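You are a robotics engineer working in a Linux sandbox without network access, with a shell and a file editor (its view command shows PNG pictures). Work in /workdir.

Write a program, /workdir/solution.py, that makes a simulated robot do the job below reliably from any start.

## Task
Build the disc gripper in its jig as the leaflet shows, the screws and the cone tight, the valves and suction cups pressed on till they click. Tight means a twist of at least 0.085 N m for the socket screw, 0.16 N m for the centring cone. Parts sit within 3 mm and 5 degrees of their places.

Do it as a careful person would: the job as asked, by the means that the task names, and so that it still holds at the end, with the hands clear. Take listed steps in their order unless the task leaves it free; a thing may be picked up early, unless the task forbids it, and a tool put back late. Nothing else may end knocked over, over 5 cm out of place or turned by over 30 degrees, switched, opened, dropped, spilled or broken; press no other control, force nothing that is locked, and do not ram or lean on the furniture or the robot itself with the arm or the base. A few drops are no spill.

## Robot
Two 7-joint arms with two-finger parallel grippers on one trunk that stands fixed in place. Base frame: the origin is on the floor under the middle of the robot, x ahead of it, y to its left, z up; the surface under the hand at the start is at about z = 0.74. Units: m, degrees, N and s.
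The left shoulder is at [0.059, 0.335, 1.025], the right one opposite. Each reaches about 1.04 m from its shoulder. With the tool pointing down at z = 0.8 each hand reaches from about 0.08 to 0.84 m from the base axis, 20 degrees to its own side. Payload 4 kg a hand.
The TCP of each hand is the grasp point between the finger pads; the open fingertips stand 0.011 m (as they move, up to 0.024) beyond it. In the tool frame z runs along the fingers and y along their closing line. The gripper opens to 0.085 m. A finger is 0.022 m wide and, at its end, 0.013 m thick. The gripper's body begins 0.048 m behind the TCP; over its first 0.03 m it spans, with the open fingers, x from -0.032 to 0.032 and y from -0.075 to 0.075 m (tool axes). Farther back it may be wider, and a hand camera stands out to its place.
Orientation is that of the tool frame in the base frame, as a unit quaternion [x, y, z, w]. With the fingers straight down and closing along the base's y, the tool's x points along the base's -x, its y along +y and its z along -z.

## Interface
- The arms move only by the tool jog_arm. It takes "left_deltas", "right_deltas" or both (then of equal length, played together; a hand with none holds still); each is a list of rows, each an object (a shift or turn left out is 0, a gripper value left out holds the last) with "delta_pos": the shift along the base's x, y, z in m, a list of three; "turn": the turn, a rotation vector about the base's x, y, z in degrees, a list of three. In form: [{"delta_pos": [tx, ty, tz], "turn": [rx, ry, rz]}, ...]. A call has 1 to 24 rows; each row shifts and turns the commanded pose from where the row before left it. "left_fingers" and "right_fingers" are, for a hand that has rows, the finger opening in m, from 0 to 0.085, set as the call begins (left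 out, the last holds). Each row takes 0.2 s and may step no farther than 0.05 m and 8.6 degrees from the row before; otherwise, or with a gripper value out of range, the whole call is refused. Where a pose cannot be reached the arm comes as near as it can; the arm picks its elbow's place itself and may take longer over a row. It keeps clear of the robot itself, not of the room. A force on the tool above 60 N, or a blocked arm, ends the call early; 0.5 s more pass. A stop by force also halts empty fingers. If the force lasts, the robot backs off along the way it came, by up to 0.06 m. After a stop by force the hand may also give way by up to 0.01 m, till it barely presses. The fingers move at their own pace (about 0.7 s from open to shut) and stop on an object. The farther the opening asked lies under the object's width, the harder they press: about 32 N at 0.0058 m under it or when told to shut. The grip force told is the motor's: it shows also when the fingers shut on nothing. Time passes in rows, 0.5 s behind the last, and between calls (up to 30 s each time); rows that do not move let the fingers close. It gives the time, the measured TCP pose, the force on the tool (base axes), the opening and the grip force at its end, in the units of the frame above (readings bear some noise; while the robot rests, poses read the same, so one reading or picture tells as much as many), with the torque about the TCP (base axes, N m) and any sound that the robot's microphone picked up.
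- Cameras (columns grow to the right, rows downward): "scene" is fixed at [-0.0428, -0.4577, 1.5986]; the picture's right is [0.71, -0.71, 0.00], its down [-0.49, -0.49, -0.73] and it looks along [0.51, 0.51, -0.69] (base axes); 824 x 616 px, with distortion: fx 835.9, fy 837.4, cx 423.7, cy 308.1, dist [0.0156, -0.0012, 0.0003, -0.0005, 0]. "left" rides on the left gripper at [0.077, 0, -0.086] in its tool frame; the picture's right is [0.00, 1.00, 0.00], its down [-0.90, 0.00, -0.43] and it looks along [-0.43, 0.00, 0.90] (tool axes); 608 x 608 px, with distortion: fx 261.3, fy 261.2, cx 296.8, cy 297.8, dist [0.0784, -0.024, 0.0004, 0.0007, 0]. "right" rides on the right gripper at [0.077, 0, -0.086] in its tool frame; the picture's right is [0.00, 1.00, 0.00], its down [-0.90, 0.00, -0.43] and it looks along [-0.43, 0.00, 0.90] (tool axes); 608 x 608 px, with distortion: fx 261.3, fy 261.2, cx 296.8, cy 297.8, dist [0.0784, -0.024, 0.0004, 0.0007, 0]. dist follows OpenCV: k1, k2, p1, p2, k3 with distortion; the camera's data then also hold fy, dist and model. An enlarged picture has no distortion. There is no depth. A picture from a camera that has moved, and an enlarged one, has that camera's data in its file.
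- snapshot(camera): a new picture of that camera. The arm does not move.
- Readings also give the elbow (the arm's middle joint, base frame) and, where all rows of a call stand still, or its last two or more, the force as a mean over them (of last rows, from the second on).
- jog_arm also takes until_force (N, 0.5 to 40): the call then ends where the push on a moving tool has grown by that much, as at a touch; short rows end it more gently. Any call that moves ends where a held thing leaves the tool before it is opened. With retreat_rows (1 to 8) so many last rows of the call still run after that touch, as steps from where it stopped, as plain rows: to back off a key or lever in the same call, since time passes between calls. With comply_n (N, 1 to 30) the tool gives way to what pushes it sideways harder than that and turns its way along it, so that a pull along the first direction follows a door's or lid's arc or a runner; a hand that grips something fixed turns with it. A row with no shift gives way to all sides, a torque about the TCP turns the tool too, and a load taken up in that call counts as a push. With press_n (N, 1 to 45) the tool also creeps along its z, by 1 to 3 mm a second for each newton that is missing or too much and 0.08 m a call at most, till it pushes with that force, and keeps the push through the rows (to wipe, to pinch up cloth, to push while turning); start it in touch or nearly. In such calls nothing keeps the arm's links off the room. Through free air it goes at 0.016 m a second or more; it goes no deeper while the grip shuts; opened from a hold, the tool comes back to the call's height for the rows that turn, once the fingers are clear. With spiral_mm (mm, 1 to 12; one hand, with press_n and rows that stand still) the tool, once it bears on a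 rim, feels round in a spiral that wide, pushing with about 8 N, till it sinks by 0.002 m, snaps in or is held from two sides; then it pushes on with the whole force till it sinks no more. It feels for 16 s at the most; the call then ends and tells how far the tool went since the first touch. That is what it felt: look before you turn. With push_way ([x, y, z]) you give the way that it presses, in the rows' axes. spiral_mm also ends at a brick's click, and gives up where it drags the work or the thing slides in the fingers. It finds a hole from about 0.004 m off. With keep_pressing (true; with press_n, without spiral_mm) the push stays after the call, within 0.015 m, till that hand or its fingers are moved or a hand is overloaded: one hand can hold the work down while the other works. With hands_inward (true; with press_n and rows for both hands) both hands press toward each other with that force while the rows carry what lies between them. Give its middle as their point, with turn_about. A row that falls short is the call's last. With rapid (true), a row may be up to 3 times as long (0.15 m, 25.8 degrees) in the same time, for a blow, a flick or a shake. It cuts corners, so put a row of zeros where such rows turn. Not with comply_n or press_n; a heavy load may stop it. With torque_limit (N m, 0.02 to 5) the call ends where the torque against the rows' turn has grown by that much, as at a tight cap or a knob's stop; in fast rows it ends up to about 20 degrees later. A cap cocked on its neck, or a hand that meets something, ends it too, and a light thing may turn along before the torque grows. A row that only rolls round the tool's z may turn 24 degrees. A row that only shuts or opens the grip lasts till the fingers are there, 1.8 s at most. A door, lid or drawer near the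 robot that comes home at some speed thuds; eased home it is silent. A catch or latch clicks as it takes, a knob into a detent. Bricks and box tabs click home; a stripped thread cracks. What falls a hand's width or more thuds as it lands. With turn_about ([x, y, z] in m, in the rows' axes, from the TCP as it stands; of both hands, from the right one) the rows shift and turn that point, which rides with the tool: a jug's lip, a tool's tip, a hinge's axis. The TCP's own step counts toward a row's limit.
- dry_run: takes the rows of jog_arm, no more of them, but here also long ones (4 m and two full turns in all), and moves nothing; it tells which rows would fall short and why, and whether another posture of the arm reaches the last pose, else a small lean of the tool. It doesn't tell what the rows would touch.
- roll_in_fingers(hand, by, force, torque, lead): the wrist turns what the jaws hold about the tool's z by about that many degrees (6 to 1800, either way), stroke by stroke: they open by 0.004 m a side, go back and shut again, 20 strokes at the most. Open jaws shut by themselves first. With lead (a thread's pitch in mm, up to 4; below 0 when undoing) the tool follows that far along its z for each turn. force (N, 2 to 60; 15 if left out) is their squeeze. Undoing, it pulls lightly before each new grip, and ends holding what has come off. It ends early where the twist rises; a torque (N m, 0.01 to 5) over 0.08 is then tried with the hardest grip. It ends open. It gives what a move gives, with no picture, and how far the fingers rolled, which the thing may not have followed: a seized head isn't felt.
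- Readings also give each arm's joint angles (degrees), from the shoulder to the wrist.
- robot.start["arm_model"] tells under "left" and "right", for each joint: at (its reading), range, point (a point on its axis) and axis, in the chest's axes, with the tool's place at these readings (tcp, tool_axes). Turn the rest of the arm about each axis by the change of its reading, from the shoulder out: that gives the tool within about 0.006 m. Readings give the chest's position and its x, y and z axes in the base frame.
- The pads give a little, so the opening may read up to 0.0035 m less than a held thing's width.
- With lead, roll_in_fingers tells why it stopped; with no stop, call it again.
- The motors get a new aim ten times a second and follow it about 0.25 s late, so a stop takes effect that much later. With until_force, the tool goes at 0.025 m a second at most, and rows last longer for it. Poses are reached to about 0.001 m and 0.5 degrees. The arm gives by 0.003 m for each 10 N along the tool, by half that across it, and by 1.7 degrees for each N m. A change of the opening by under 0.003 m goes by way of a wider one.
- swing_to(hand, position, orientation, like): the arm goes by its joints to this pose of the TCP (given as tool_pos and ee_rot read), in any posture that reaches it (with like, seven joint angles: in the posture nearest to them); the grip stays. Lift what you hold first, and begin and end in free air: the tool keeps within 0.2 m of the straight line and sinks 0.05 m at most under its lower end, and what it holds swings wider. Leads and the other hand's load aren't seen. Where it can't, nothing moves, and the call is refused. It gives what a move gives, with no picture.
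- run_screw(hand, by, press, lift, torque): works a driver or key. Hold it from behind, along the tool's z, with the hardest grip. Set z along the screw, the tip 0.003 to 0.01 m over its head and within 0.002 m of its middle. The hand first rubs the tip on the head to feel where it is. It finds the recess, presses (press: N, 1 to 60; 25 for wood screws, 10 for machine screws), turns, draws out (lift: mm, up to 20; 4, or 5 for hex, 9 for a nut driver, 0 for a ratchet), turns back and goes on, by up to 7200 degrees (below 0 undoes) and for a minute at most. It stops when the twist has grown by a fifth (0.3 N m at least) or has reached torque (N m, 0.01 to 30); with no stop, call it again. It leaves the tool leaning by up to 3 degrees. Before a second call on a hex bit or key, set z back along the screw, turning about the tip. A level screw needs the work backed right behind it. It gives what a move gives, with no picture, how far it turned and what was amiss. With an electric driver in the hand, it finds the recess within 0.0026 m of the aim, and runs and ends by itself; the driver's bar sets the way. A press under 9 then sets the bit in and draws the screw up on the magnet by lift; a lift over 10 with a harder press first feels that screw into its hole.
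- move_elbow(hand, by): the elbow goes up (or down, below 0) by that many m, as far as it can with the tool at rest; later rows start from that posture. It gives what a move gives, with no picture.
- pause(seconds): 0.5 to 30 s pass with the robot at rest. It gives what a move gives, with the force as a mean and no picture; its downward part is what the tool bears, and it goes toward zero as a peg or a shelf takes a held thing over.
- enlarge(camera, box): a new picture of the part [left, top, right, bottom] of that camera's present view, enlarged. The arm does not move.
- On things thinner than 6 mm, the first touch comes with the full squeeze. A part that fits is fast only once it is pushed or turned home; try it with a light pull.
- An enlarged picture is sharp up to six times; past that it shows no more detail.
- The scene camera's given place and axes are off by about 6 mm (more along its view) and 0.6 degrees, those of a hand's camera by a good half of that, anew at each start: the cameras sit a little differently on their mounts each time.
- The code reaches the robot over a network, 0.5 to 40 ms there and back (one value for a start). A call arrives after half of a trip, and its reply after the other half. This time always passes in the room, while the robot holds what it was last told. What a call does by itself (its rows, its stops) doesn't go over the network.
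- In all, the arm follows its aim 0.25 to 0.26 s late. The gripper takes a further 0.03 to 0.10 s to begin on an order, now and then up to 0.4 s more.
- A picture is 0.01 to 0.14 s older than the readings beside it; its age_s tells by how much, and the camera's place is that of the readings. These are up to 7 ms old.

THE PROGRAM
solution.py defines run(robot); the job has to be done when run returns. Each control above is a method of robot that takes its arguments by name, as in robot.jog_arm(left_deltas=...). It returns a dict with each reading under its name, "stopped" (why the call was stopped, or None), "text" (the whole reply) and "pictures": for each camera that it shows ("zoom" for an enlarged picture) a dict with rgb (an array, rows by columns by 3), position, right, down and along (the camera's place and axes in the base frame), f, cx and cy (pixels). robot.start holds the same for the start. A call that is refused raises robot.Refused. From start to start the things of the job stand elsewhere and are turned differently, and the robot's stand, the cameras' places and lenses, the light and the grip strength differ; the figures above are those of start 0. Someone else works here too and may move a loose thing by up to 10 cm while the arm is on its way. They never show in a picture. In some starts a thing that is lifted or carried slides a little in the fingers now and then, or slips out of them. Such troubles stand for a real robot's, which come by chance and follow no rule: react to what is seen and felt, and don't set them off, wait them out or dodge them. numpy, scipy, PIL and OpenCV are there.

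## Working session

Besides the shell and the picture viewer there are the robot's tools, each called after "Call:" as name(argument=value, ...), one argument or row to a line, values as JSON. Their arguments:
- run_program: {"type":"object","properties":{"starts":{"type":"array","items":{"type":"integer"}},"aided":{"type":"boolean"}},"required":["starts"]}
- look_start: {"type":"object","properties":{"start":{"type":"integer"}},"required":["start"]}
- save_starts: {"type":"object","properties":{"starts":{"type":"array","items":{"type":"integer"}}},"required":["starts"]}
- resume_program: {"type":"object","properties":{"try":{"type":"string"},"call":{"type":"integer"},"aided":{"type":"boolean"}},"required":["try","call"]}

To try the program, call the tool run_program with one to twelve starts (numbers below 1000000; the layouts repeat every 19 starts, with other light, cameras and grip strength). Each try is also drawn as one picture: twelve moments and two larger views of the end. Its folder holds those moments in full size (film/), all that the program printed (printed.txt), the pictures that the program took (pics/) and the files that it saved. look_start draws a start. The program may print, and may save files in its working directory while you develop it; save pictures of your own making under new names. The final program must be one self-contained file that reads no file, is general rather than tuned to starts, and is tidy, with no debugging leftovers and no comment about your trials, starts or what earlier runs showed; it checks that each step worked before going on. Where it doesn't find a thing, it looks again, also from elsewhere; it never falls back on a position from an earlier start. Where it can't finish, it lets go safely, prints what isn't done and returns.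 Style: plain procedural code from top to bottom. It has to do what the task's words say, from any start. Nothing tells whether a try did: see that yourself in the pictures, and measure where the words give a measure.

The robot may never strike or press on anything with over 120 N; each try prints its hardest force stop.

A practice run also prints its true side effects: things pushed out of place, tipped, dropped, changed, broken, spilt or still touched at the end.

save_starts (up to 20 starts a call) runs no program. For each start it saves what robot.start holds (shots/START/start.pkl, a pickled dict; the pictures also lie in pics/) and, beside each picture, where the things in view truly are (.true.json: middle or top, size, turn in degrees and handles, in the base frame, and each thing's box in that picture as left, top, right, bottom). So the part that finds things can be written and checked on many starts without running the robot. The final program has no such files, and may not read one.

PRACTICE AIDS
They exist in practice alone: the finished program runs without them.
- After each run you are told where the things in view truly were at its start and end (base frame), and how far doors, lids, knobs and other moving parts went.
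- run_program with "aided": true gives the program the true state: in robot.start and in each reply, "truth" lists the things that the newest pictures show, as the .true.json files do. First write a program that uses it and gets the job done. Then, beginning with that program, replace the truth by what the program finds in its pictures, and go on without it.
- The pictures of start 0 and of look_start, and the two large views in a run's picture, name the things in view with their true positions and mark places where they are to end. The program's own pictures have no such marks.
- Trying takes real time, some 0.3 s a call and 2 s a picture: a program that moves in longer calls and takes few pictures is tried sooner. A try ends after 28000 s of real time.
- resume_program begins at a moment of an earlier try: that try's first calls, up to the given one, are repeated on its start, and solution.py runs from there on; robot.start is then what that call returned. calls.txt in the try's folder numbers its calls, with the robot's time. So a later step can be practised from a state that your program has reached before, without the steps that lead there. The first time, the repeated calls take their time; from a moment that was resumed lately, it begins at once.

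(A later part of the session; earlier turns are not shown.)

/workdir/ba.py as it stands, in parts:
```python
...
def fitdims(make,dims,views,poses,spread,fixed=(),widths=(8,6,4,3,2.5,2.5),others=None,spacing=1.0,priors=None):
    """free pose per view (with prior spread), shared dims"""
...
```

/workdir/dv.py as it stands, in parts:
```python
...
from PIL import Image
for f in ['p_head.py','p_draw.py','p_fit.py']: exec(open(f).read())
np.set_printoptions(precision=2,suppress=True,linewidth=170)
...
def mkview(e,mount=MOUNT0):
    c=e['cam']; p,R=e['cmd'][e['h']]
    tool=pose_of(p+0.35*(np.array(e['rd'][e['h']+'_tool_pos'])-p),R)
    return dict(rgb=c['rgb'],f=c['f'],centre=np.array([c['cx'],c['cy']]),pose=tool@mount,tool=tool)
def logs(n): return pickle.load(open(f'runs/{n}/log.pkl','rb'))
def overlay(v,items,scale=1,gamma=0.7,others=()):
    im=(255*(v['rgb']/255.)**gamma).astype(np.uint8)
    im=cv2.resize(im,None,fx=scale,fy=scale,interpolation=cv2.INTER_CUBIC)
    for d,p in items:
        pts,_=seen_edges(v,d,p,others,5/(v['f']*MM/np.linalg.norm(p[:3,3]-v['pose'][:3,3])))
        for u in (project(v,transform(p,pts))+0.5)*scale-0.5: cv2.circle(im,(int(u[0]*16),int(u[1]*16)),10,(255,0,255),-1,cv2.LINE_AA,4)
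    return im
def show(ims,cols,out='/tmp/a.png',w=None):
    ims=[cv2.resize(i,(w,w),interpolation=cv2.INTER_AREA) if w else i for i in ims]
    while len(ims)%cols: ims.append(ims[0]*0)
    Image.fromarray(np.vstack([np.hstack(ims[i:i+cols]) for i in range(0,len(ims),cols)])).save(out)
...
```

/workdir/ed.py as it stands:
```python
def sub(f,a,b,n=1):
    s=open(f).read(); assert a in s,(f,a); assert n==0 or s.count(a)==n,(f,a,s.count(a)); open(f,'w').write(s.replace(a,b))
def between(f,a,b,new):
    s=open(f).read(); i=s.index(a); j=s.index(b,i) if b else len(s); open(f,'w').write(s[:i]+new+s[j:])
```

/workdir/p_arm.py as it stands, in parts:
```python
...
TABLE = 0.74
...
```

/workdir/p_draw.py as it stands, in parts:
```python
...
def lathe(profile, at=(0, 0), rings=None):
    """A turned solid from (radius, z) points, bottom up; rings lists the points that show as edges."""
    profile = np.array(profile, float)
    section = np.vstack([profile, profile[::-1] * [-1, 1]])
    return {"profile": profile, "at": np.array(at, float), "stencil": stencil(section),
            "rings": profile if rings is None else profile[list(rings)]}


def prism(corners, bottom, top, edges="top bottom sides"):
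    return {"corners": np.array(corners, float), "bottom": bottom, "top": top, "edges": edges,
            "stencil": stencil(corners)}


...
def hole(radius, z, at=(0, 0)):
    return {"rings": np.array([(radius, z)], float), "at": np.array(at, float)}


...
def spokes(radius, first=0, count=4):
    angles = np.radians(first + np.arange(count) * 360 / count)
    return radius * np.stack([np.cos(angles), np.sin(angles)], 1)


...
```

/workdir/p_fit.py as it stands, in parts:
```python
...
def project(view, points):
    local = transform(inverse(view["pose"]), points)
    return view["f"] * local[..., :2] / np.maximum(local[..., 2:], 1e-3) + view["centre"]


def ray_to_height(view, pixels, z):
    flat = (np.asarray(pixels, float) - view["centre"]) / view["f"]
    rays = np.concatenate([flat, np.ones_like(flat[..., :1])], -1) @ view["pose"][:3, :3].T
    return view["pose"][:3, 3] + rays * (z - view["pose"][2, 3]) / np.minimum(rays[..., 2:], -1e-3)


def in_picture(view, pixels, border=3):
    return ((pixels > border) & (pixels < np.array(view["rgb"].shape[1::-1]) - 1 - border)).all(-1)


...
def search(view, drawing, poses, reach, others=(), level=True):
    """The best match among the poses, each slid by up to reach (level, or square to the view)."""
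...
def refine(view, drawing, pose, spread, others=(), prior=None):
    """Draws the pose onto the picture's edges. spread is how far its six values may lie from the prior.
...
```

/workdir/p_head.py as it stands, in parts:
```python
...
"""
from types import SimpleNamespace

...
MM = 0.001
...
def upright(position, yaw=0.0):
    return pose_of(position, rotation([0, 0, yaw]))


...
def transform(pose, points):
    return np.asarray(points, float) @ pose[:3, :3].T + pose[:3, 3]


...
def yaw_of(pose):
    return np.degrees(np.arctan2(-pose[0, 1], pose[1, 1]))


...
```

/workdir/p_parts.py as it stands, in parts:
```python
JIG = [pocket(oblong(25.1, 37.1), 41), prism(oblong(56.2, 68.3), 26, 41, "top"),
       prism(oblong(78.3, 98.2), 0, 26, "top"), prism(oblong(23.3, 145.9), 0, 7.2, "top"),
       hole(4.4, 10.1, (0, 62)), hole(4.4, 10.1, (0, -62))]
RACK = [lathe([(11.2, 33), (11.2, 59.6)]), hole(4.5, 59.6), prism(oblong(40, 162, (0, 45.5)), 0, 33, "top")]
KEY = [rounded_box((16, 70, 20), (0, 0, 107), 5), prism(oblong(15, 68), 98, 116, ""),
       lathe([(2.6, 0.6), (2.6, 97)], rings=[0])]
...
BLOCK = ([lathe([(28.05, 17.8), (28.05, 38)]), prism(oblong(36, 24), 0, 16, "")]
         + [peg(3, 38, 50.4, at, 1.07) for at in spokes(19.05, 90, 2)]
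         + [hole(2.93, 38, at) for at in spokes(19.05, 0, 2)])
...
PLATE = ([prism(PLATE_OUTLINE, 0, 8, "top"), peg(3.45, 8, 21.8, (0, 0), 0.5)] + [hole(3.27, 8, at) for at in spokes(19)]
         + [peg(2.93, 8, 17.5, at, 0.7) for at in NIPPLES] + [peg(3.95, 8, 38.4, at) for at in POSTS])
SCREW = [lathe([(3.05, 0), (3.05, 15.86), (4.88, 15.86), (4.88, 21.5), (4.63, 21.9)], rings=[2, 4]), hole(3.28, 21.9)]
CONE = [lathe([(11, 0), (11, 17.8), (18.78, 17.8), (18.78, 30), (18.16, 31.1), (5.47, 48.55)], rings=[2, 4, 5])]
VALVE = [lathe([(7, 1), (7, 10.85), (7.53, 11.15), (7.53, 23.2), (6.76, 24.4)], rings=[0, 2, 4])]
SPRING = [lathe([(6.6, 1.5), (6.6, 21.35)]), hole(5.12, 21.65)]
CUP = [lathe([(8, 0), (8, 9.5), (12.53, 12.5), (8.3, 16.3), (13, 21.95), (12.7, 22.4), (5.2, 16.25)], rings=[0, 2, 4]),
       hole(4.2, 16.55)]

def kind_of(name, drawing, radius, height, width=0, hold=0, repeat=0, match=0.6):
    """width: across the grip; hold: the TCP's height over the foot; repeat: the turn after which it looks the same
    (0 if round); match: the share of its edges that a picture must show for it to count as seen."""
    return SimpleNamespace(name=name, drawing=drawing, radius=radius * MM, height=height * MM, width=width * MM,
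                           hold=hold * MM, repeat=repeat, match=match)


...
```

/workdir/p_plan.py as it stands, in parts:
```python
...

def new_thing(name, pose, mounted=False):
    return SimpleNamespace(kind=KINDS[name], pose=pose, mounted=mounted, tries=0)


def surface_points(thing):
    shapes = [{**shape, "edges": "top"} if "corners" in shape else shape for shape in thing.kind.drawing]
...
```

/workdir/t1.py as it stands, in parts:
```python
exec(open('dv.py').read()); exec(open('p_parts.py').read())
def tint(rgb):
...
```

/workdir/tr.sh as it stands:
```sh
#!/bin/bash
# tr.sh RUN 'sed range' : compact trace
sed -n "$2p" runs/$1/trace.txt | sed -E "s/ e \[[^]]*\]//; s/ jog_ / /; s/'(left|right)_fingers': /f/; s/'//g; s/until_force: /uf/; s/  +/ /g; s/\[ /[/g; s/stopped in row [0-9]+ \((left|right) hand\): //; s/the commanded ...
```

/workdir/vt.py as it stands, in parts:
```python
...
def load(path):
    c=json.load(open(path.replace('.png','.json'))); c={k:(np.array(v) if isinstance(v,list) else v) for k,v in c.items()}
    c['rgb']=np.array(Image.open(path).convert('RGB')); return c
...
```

```bash
cd /workdir && cat > p_scan.py <<'E'


# ---------------------------------------------------------------- finding the things on the bench

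CELL = 2.5 * MM
BENCH = np.stack(np.meshgrid(np.arange(0.2, 1.0, CELL), np.arange(-0.75, 0.75, CELL), [TABLE], indexing="ij"), -1)[:, :, 0]
TINTS = {"grey": (0, 0.05), "blue": (0, -0.9), "red": (-0.45, 1.3), "orange": (0.05, 1.5)}


def new_thing(name, pose, mounted=False):
    return SimpleNamespace(kind=KINDS[name], pose=pose, mounted=mounted)


def grown(cells, margin):
    size = 2 * int(round(margin / CELL)) + 1
    return cv2.dilate(cells.astype(np.uint8), cv2.getStructuringElement(cv2.MORPH_ELLIPSE, (size, size))) > 0


def colours_on_bench(view):
    """Sorts the bench's cells by what the view shows there: the green mat, one of the tints, or nothing at all."""
    pixels = project(view, BENCH).astype(np.float32)
    shown = in_picture(view, pixels) & (pixels[..., 1] < view["centre"][1] - 0.02 * view["f"])
    flat = cv2.remap(cv2.GaussianBlur(view["rgb"], (0, 0), 1.2), pixels[..., 0], pixels[..., 1], cv2.INTER_LINEAR)
    red, green, blue = np.moveaxis(np.log(flat + 6.0), -1, 0)
    greenness, warmth = green - (red + blue) / 2, red - blue
    mat = shown & (greenness > 0.09) & (warmth < 0.4)
    if mat.any():
        warmth = warmth - np.median(warmth[mat])
        mat = shown & (greenness > 0.58 * np.median(greenness[mat])) & (np.abs(warmth) < 0.35)
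    nearest = np.argmin([np.hypot(2 * (greenness - g), warmth - w) for g, w in TINTS.values()], 0)
    return {"shown": shown, "mat": mat, **{name: shown & ~mat & (nearest == i) for i, name in enumerate(TINTS)}}


def slices_of(shape):
    """Level outlines (mm) that together fill a solid."""
    if "profile" in shape:
        radii, heights = shape["profile"].T
        levels = np.linspace(heights[0], heights.max(), int(np.ptp(heights) / 3) + 2)
        outlines = [shape["at"] + spokes(np.interp(z, np.maximum.accumulate(heights), radii), 0, 16) for z in levels]
    else:
        levels = np.linspace(shape["bottom"], shape["top"], int((shape["top"] - shape["bottom"]) / 5) + 2)
        outlines = [shape["corners"]] * len(levels)
    return [np.c_[outline, np.full(len(outline), z)] for outline, z in zip(outlines, levels)]


def shadow_of(kind, pose, view):
    """The cells of the bench that a thing hides from the camera."""
    cells = np.zeros(BENCH.shape[:2], np.uint8)
    for outline in [outline for shape in kind.drawing if "stencil" in shape for outline in slices_of(shape)]:
        spots = (ray_to_height(view, project(view, transform(pose, outline * MM)), TABLE) - BENCH[0, 0]) / CELL
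        cv2.fillPoly(cells, [np.round(spots[:, 1::-1] * 16).astype(np.int32)], 1, shift=4)
    return cells > 0


def blobs_of(cells):
    """The patches that are no smaller than the smallest part."""
    labels, count = ndimage.label(ndimage.binary_opening(ndimage.binary_fill_holes(cells), np.ones((2, 2))))
    return [labels == label for label in np.flatnonzero(np.bincount(labels.ravel())[1:] >= 10) + 1]


def fit_blob(view, kind, blob):
    """Fits a standing thing of this kind to the patch. Gives its pose and by how much it passes as a match."""
    middle = BENCH[blob].mean(0)
    shadow = shadow_of(kind, upright(middle), view)
    if not 0.45 < blob.sum() / shadow.sum() < 2.2:
        return None, -1
    guesses = []
    for yaw in range(0, kind.repeat or 1, 4):
        if yaw % 12 == 0:
            offset = middle - BENCH[shadow_of(kind, upright(middle, yaw), view)].mean(0)
        guesses.append(upright(middle + offset, yaw))
    pose = search(view, kind.drawing, guesses, 0.003 + 0.25 * kind.radius)
    pose, share = refine(view, kind.drawing, pose, [0.003, 0.003, 1e-5, 0.01, 0.01, 3 if kind.repeat else 0.01])
    shadow = shadow_of(kind, pose, view)
    overlap = (shadow & blob).sum() / (shadow | blob).sum()
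    return pose, min(share - 0.7 * kind.match, overlap - 0.45) + 0.0 * overlap


def take_stock(job, view):
    """Brings the list of things up to date with a view from above. Gives the middles of patches that it cuts."""
    colours = colours_on_bench(view)
    known = np.zeros_like(colours["mat"])
    for thing in list(job.things):
        shadow = shadow_of(thing.kind, thing.pose, view)
        if not thing.mounted and (shadow & colours["mat"]).sum() > 0.6 * shadow.sum():
            job.things.remove(thing)
        else:
            known |= grown(shadow, 0.005)
    rim = grown(~colours["shown"], CELL)
    on_mat = np.zeros(known.shape, np.uint8)
    if colours["mat"].any():
        cv2.fillConvexPoly(on_mat, cv2.convexHull(np.argwhere(colours["mat"])[:, ::-1].astype(np.int32)), 1)
    blobs = [(blob, tint) for tint in TINTS for blob in blobs_of(colours[tint] & ~known)]
    cut = []
    for blob, tint in sorted(blobs, key=lambda pair: -pair[0].sum()):
        blob &= ~known
        if blob.sum() < 10 or on_mat[blob].mean() < 0.7:
            continue
        if (blob & rim).any():
            cut.append(BENCH[blob].mean(0))
            continue
        fits = [(*fit_blob(view, kind, blob), kind) for kind in KINDS.values() if kind.tint == tint]
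        pose, margin, kind = max(fits, key=lambda fit: fit[1])
        DBG(blob, tint, fits)
        if margin > 0:
            found = [new_thing(kind.name, pose, kind.name in ("jig", "rack"))]
            if kind.name == "rack":
                found += [new_thing(name, pose @ upright(np.array(seat) * MM)) for name, seat in IN_RACK]
            for thing in found:
                job.things.append(thing)
                known |= grown(shadow_of(thing.kind, thing.pose, view), 0.005)
    job.ground |= colours["mat"] | (known & colours["shown"])
    return cut
E
python3 - <<'E'
exec(open('ed.py').read())
between('p_parts.py','def kind_of(',None,'''def kind_of(name, drawing, tint, count, radius, height, width=0, hold=0, repeat=0, match=0.6):
    """width: across the grip; hold: the TCP's height over the foot; repeat: the turn after which it looks the same
    (0 if round); match: the share of its edges that a picture must show for it to count as seen."""
    return SimpleNamespace(name=name, drawing=drawing, tint=tint, count=count, radius=radius * MM, height=height * MM,
                           width=width * MM, hold=hold * MM, repeat=repeat, match=match)


KINDS = {kind.name: kind for kind in [
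    kind_of("jig", JIG, "grey", 1, 75, 40, repeat=180, match=0.5),
    kind_of("rack", RACK, "grey", 1, 60, 60, repeat=360, match=0.5),
    kind_of("key", KEY, "yellow", 1, 36, 117, 16, 105, 360, 0.3),
    kind_of("block", BLOCK, "blue", 1, 28, 50, 56, 41, 180),
    kind_of("plate", PLATE, "grey", 1, 85, 38, 68, 19.5, 90),
    kind_of("screw", SCREW, "grey", 2, 5, 22, 10, 36),
    kind_of("cone", CONE, "grey", 1, 19, 48, 37, 36, match=0.5),
    kind_of("valve", VALVE, "red", 4, 7.5, 24, 14.8, 29),
    kind_of("spring", SPRING, "grey", 4, 7, 22, 13.7, 28, match=0.33),
    kind_of("cup", CUP, "orange", 4, 13, 22, 25, 29)]}
IN_RACK = [("key", (0, 0, 25)), ("screw", (0, 64.5, 24)), ("screw", (0, 104.5, 24))]
''')
sub('p_plan.py','''def new_thing(name, pose, mounted=False):
    return SimpleNamespace(kind=KINDS[name], pose=pose, mounted=mounted, tries=0)


''','')
E
cat > t2.py <<'E'
exec(open('dv.py').read()); exec(open('p_parts.py').read()); TABLE=.74; exec(open('p_scan.py').read())
NAMES={'wrist block':'block','cross plate':'plate','coil spring':'spring','socket screw':'screw','centring cone':'cone','red air valve':'valve','suction cup':'cup'}
def DBG(blob,tint,fits):
    p=BENCH[blob].mean(0); t=min(T,key=lambda t:np.hypot(*(np.array(t['centre'])-p)[:2])); d=np.hypot(*(np.array(t['centre'])-p)[:2])
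    f=[(k.name,round(float(m),2)) for _,m,k in fits if m>-1]; b=max(f,key=lambda a:a[1],default=('-',-1))
    if V or b[1]<.12 or (b[0]!=NAMES[t['name']] and b[0] not in('jig','rack')): print('  ',i,tint,blob.sum(),p[:2],NAMES[t['name']] if d<.03 else '?',f)
V=0; RV=[]
for n in sys.argv[1:]:
    L=logs('008_start'+n); T=L[0]['all']; job=SimpleNamespace(things=[],ground=np.zeros(BENCH.shape[:2],bool)); t0=time.time(); cuts=[]
    for i,e in enumerate([e for e in L if e.get('tag')=='survey']):
        v=mkview(e); had=any(t.kind.name=='rack' for t in job.things); cuts+=take_stock(job,v)
        if not had: RV+=[(v,t.pose) for t in job.things if t.kind.name=='rack']
    miss=[];errs=[]
    for t in T:
        c=[np.hypot(*(o.pose[:2,3]-t['centre'][:2])) for o in job.things if o.kind.name==NAMES[t['name']]]
        if min(c,default=1)>.012: miss.append((NAMES[t['name']],t['centre'][:2]))
        else: errs.append(min(c))
    print(n,round(time.time()-t0,1),'found',len(job.things),'max err',round(max(errs)*1e3,1),'miss',miss,[(t.kind.name,round(yaw_of(t.pose))) for t in job.things if t.mounted],len(cuts))
pickle.dump([({k:v[k] for k in('rgb','f','centre','pose')},p) for v,p in RV],open('/tmp/rv.pkl','wb'))
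E
python3 t2.py 0 2 5 9 10 16 23 26
```

```text
   0 red 35 [0.37 0.47] valve [('valve', 0.08)]
   1 grey 12 [0.62 0.62] ? []
   1 grey 10 [0.6  0.62] ? []
   4 grey 10 [ 0.29 -0.01] ? []
   6 orange 103 [ 0.46 -0.4 ] ? [('cup', 0.33)]
   11 grey 60 [ 0.59 -0.13] ? [('spring', 0.16)]
0 19.8 found 19 max err 4.5 miss [('plate', [0.603, 0.336]), ('spring', [0.561, -0.187])] [('jig', 0), ('rack', 0)] 17
   6 orange 98 [ 0.52 -0.4 ] ? [('cup', 0.39)]
   7 orange 390 [ 0.63 -0.41] ? []
   11 red 22 [ 0.52 -0.09] valve [('valve', 0.01)]
2 14.9 found 15 max err 7.2 miss [('plate', [0.471, 0.168]), ('screw', [0.588, -0.32]), ('screw', [0.588, -0.36])] [('jig', 0)] 19Traceback (most recent call last):
  File "/workdir/t2.py", line 11, in <module>
    v=mkview(e); had=any(t.kind.name=='rack' for t in job.things); cuts+=take_stock(job,v)
                                                                         ~~~~~~~~~~^^^^^^^
  File "<string>", line 86, in take_stock
ValueError: The truth value of an array with more than one element is ambiguous. Use a.any() or a.all()
```

```bash
cd /workdir && python3 - <<'E'
exec(open('ed.py').read())
sub('p_scan.py','''def new_thing(name, pose, mounted=False):
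    return SimpleNamespace(kind=KINDS[name], pose=pose, mounted=mounted)
''','''@dataclass(eq=False)
class Thing:
    kind: SimpleNamespace
    pose: np.ndarray
    mounted: bool = False
''')
sub('p_scan.py','new_thing(kind.name, pose,','Thing(kind, pose,'); sub('p_scan.py','new_thing(name, pose @','Thing(KINDS[name], pose @')
sub('p_head.py','from types import','from dataclasses import dataclass\nfrom types import')
E
python3 t2.py 5 9 10 16 23 26; cat > t3.py <<'E'
exec(open('ba.py').read()); exec(open('p_parts.py').read())
RV=pickle.load(open('/tmp/rv.pkl','rb'))
def make(y0,y1,w,e0,e1,ew,b0,b1,br,eh): return [lathe([(11.2, 33), (11.2, 59.6)]), hole(4.5, 59.6), prism([(w,y1),(-w,y1),(-w,y0),(w,y0)], 0, 33, "top"),prism([(ew,e1),(-ew,e1),(-ew,e0),(ew,e0)], 0, eh, "top"),hole(br,10.1,(0,b0)),hole(br,10.1,(0,b1))]
d,P=fitdims(make,dict(y0=-35.5,y1=126.5,w=20,e0=-58,e1=149,ew=11.6,b0=-47,b1=138,br=4.4,eh=7.2),[v for v,p in RV],[p for v,p in RV],[.003,.003,.003,.1,.1,2],fixed=('eh',),spacing=2.003)
ims=[]
for (v,_),p in list(zip(RV,P))[:4]:
    im=overlay(v,[(make(**d),p)]+[(KINDS[n].drawing,p@upright(np.array(s)*MM)) for n,s in IN_RACK],scale=2); u=np.clip((project(v,transform(p,[0,.04,.05]))*2).astype(int),[330,170],[886,1046]); ims.append(im[u[1]-170:u[1]+170,u[0]-330:u[0]+330]); print(p[:3,3])
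show(ims,2)
E
python3 t3.py
```

```text
   10 orange 72 [ 0.5  -0.07] ? [('cup', 0.22)]
5 21.2 found 12 max err 6.8 miss [('block', [0.73, 0.129]), ('plate', [0.638, 0.529]), ('screw', [0.688, -0.07]), ('screw', [0.688, -0.11]), ('cone', [0.674, 0.265]), ('cup', [0.673, 0.048])] [('jig', 0)] 20
   3 red 36 [0.65 0.31] valve [('valve', 0.11)]
   7 orange 101 [ 0.62 -0.4 ] ? [('cup', 0.42)]
9 23.2 found 13 max err 8.6 miss [('spring', [0.779, -0.054]), ('spring', [0.728, -0.072]), ('screw', [0.688, -0.22]), ('screw', [0.688, -0.26]), ('cup', [0.729, -0.127])] [('jig', 0)] 15
   1 grey 62 [0.68 0.4 ] ? [('screw', -0.17), ('spring', 0.04)]
   1 grey 12 [0.68 0.42] ? []
   3 grey 30 [0.65 0.2 ] ? [('screw', -0.18), ('spring', -0.08)]
   4 orange 108 [ 0.33 -0.  ] ? [('cup', 0.38)]
   4 red 36 [0.4 0. ] valve [('valve', 0.09)]
   11 grey 60 [ 0.59 -0.13] ? [('screw', -0.08), ('spring', 0.11)]
10 33.2 found 22 max err 4.7 miss [] [('jig', 0), ('rack', 0)] 11
16 6.8 found 6 max err 4.8 miss [('block', [0.629, 0.179]), ('plate', [0.78, 0.321]), ('spring', [0.657, 0.123]), ('spring', [0.717, -0.071]), ('spring', [0.786, -0.041]), ('screw', [0.738, -0.17]), ('screw', [0.738, -0.21]), ('cone', [0.642, 0.282]), ('valve', [0.717, 0.062]), ('cup', [0.729, 0.186]), ('cup', [0.667, 0.078])] [] 11
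   6 orange 101 [ 0.42 -0.35] ? [('cup', 0.41)]
23 18.2 found 12 max err 5.9 miss [('plate', [0.623, 0.282]), ('spring', [0.681, -0.063]), ('screw', [0.638, -0.12]), ('screw', [0.638, -0.16]), ('cone', [0.693, 0.039]), ('cup', [0.701, -0.209])] [('jig', 0)] 9
26 18.6 found 11 max err 4.4 miss [('plate', [0.765, -0.036]), ('screw', [0.738, -0.27]), ('screw', [0.738, -0.31]), ('cone', [0.691, 0.101]), ('valve', [0.74, 0.094]), ('cup', [0.735, -0.199])] [('jig', 0)] 8
{'y0': -34.42, 'y1': 122.9, 'w': 19.7, 'e0': -58.7, 'e1': 146.61, 'ew': 11.48, 'b0': -45.48, 'b1': 134.74, 'br': 4.55, 'eh': 7.2} share 0.7441253263707572
[ 0.59 -0.27  0.74]
```

View /tmp/a.png

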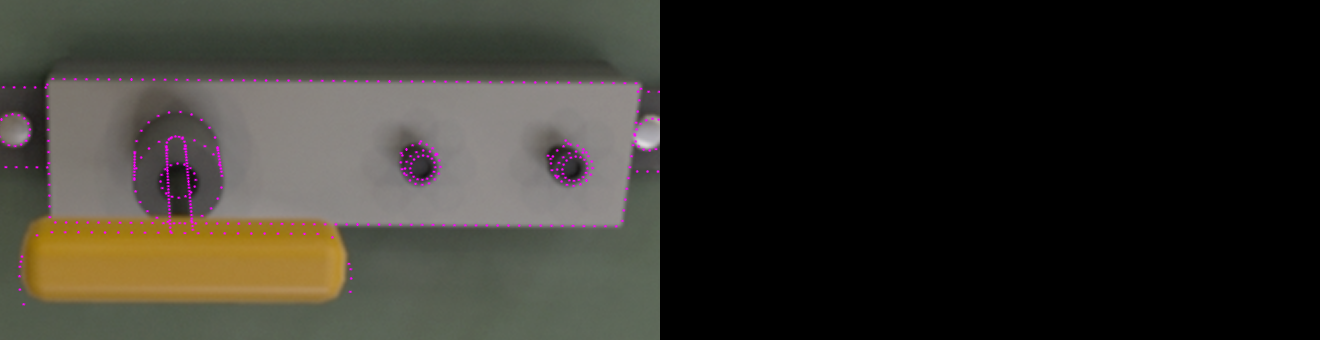

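```bash
cd /workdir && W=260 ./tr.sh 016_start10 '/== key/,$' T | grep -E "run_|depth|tip|measure" | head -24; echo; W=230 ./tr.sh 015_start10 '/== cone/,/CHECKPOINT 4/' | grep -E "roll|depth|heard|spiral|==|measure [cv]" | sed -E 's/\{[^}]*\}//' | head -50
```

```text
 measure key 0 [-0.78 -0.62 -1.78 0.03 -0.01 -0.06] [584.22 -275.12 763.22] 0.95
 measure plate 1 [-1.37 -0.76 0.54 0.06 -0.01 -0.12] [467.4 20.6 802.1] 0.67
 measure plate 2 [0.27 -0.08 0.33 0.17 0.01 0.02] [467.67 20.51 802.43] 0.65
 tip 3 [-1.23 0.61 106.32] 0.8289473684210527
 measure plate 4 [0.71 -0.23 -0.36 -0.04 -0.03 -0.04] [468.38 20.28 802.07] 0.69
#92 240.1 r run_ {by: 5000, press: 10, lift: 5, torque: 0.15} [467.7 36.5 928.6] y47 F [-0.4, 0.2, -0.4] T [-0.02, -0.02, 0.01] o 0.0158 38.9 [turned: 694.0]
 depth left [-0.61 -2.52 1.18 1.22 -0.85 137.37]
#94 287.4 r run_ {by: 5000, press: 10, lift: 5, torque: 0.15} [467.8 37.1 926.7] y60 F [0.1, 0.6, -0.1] T [0.01, 0.01, -0.01] o 0.0158 38.9 [turned: 908.0]
 depth left [-0.52 -1.94 -0.73 0.85 -1.22 149.67]
#96 317.9 r run_ {by: 5000, press: 10, lift: 5, torque: 0.15} [469.1 38.3 918.5] y-253 F [0.5, 0.7, -0.3] T [0.02, -0.03, 0.04] o 0.0158 39.2 [turned: 542.0, stopped: the twist has grown]
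 depth left [0.78 -0.74 -8.9 -0.21 1.62 -162.41]
 measure plate 8 [-0.08 0.33 0.41 -0.07 0.02 0.38] [468.3 20.61 802.47] 0.7
 measure plate 9 [-0.29 -0.48 -1.18 -0.09 -0.02 0.27] [468.02 20.13 801.3 ] 0.69
 tip 10 [-1.24 0.24 106.46] 0.5526315789473685

== cone 0.015551354021588153 0
 measure cone 35 [0.47 0.71 0.12 0.12 -0.06 -0. ] [497.47 -144.29 740.12] 0.81
 depth left [-0.61 0.1 4.37 -0.06 -0.03 -0.08]
#131 431.1 l roll  [467.5 19.1 850.4] y300 F [0.4, 0.2, 0.1] o 0.0548 0.2 [fingers rolled: 810.0, strokes: 6]
 depth left [-0.41 -0.7 2.71 -0.06 0.15 -90.07]
#133 498.1 l roll  [467.3 20.6 851.8] y85 F [0.2, 0.8, -0.1] o 0.0548 0.1 [fingers rolled: 605.0, strokes: 6, stopped: the twist at the wrist rose to the torque asked for]
 depth left [-0.61 0.79 4.1 -0.8 -0.41 54.93]
 measure cone 41 [-1.2 -0.67 -4.06 0. 0.1 0. ] [466.59 20.13 811.16] 0.73
== valve 0.03825459945103163 0
 measure valve 42 [-0.34 -0.91 -0.31 -0.09 -0.04 -0. ] [441.66 310.09 739.69] 0.91
 depth left [1.66 0.43 0.78 -0.28 0.06 0.06]
#152 539.1 l  [502.2 52.7 837.9] y31 F [-0.6, -0.4, 2.6] o 0.014 39.3 [heard: snap, TOUCH]
 depth left [4.06 0.83 -1.98 -0.33 -0.19 0.31]
 measure valve 47 [-2.95 -1.39 0.68 0.03 0. -0. ] [499.51 51.43 808.58] 0.67
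== valve 0.03812118478077502 0
 measure valve 48 [-0.26 -0.36 -0.43 0.06 0.06 -0. ] [314.74 115.64 739.57] 0.96
 depth left [-0.64 -0.11 7.33 0.21 -0.1 0.09]
#172 578.8 r  [436.5 54.7 837.1] y-16 F [-5.8, -1.0, 19.8] o 0.0141 38.1 [heard: snap]
 depth left [-0.94 1.98 -2.27 0.08 -0.2 0.2 ]
 measure valve 53 [3.74 -2.65 0.85 0.08 -0.04 0. ] [439.88 51.81 809.57] 0.59
== valve 0.05 0
 measure valve 54 [-0.24 0.18 -0.06 -0.05 0.04 -0. ] [510.76 254.18 739.94] 0.98
 depth left [-0.15 -2.19 8.41 0.13 -0.16 -0.37]
#194 621.8 l  [435.2 -12.3 839.8] y14 F [1.1, 1.3, 2.6] o 0.0139 38.6 [went: [-0.0005, 0.0003, -0.0085], heard: snap, it sank and bears again, or is held from two sides; ]
 depth left [-0.25 -1.51 0.41 0.24 -0.14 -0.15]
 depth left [-2.34 -3.19 -1.42 0.49 -0.23 -0.48]
 measure valve 61 [3.76 1.71 2.22 -0. 0.05 0. ] [437.38 -12.32 812.25] 0.68
== valve 0.004120565343837663 24
 measure valve 62 [-0.88 1.19 1.71 0.02 -0.08 -0. ] [397.12 6.19 741.71] 0.75
 depth left [0.74 1.5 8.44 0.16 0.07 0.01]
#217 664.2 r  [495.4 -8.5 841.7] y-211 F [-0.3, -0.3, 2.0] o 0.0141 38.9 [went: [-0.0003, -0.0001, -0.0059], it sank and bears again, or is held from two sides; ]
 depth left [0.94 0.61 2.03 -0.05 -0.59 0.13]
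#219 668.6 r  [496.1 -9.5 840.1] y-211 F [-0.5, -1.2, 2.2] o 0.0141 38.7 [heard: snap, TOUCH]
 depth left [1.64 -0.38 0.41 0.18 -0.8 -0.06]
 measure valve 69 [-1.63 0.14 -0.97 0.02 -0.02 0. ] [499.48 -12.11 810.77] 0.61
```

```bash
cd /workdir && python3 - <<'E'
import json,glob,numpy as np
for s in range(19):
    T={}
    for f in glob.glob(f'shots/{s}/pics/*.true.json'):
        for t in json.load(open(f))['things']: T[(t['name'],tuple(t['centre']))]=t
    sc=[t['centre'] for t in T.values() if t['name']=='socket screw']
    if not sc: print(s,'no screw'); continue
    s1=max(sc,key=lambda p:p[1]); J=np.array([s1[0]-.12,s1[1]+.19])
    st=lambda p,z,sg:np.linalg.norm([p[0]-.06,p[1]-.33*sg,z+.3095-1.025])
    far=sorted([(round(min(st(t['centre'],.80,1),st(t['centre'],.80,-1)),3),t['name'].split()[-1]) for t in T.values()])[::-1]
    print(s,J.round(2),len(sc),'key R',round(st(J+[0,.019],.935,-1),3),'L',round(st(J-[0,.019],.935,1),3),'tube R',round(st(J+[.12,-.2945],.92,-1),3),'L',round(st(J+[.12,-.2945],.92,1),3),'screw R',round(st(s1,.84,-1),3),[(float(a),b) for a,b in far if a>.715])
E
```

```text
0 [0.47 0.02] 2 key R 0.592 L 0.568 tube R 0.569 L 0.828 screw R 0.566 []
1 [ 0.57 -0.03] 2 key R 0.639 L 0.671 tube R 0.66 L 0.93 screw R 0.65 [(0.737, 'cone')]
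2 [ 0.47 -0.13] 2 key R 0.512 L 0.666 tube R 0.574 L 0.943 screw R 0.543 []
3 [ 0.57 -0.08] 2 key R 0.615 L 0.7 tube R 0.662 L 0.966 screw R 0.643 []
4 [0.52 0.07] 2 key R 0.658 L 0.579 tube R 0.622 L 0.827 screw R 0.627 []
5 [0.57 0.12] 2 key R 0.725 L 0.599 tube R 0.679 L 0.831 screw R 0.691 []
6 [0.47 0.02] 2 key R 0.592 L 0.568 tube R 0.569 L 0.828 screw R 0.566 []
7 [ 0.62 -0.08] 2 key R 0.657 L 0.737 tube R 0.71 L 0.999 screw R 0.692 [(0.769, 'plate'), (0.725, 'valve')]
8 [0.52 0.02] 2 key R 0.628 L 0.605 tube R 0.616 L 0.861 screw R 0.613 []
9 [ 0.57 -0.03] 2 key R 0.639 L 0.671 tube R 0.66 L 0.93 screw R 0.65 [(0.775, 'spring'), (0.721, 'spring')]
10 [0.47 0.02] 2 key R 0.592 L 0.568 tube R 0.569 L 0.828 screw R 0.566 []
11 [0.47 0.07] 2 key R 0.625 L 0.541 tube R 0.576 L 0.793 screw R 0.582 []
12 [0.57 0.02] 2 key R 0.665 L 0.644 tube R 0.663 L 0.895 screw R 0.66 []
13 [0.57 0.02] 2 key R 0.665 L 0.644 tube R 0.663 L 0.895 screw R 0.66 []
14 [ 0.47 -0.08] 2 key R 0.536 L 0.631 tube R 0.568 L 0.904 screw R 0.546 []
15 [ 0.52 -0.03] 2 key R 0.6 L 0.634 tube R 0.613 L 0.897 screw R 0.601 []
16 [0.62 0.02] 2 key R 0.704 L 0.684 tube R 0.71 L 0.931 screw R 0.708 [(0.786, 'spring'), (0.725, 'plate')]
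17 [0.52 0.02] 2 key R 0.628 L 0.605 tube R 0.616 L 0.861 screw R 0.613 []
18 [0.52 0.07] 2 key R 0.658 L 0.579 tube R 0.622 L 0.827 screw R 0.627 []
```

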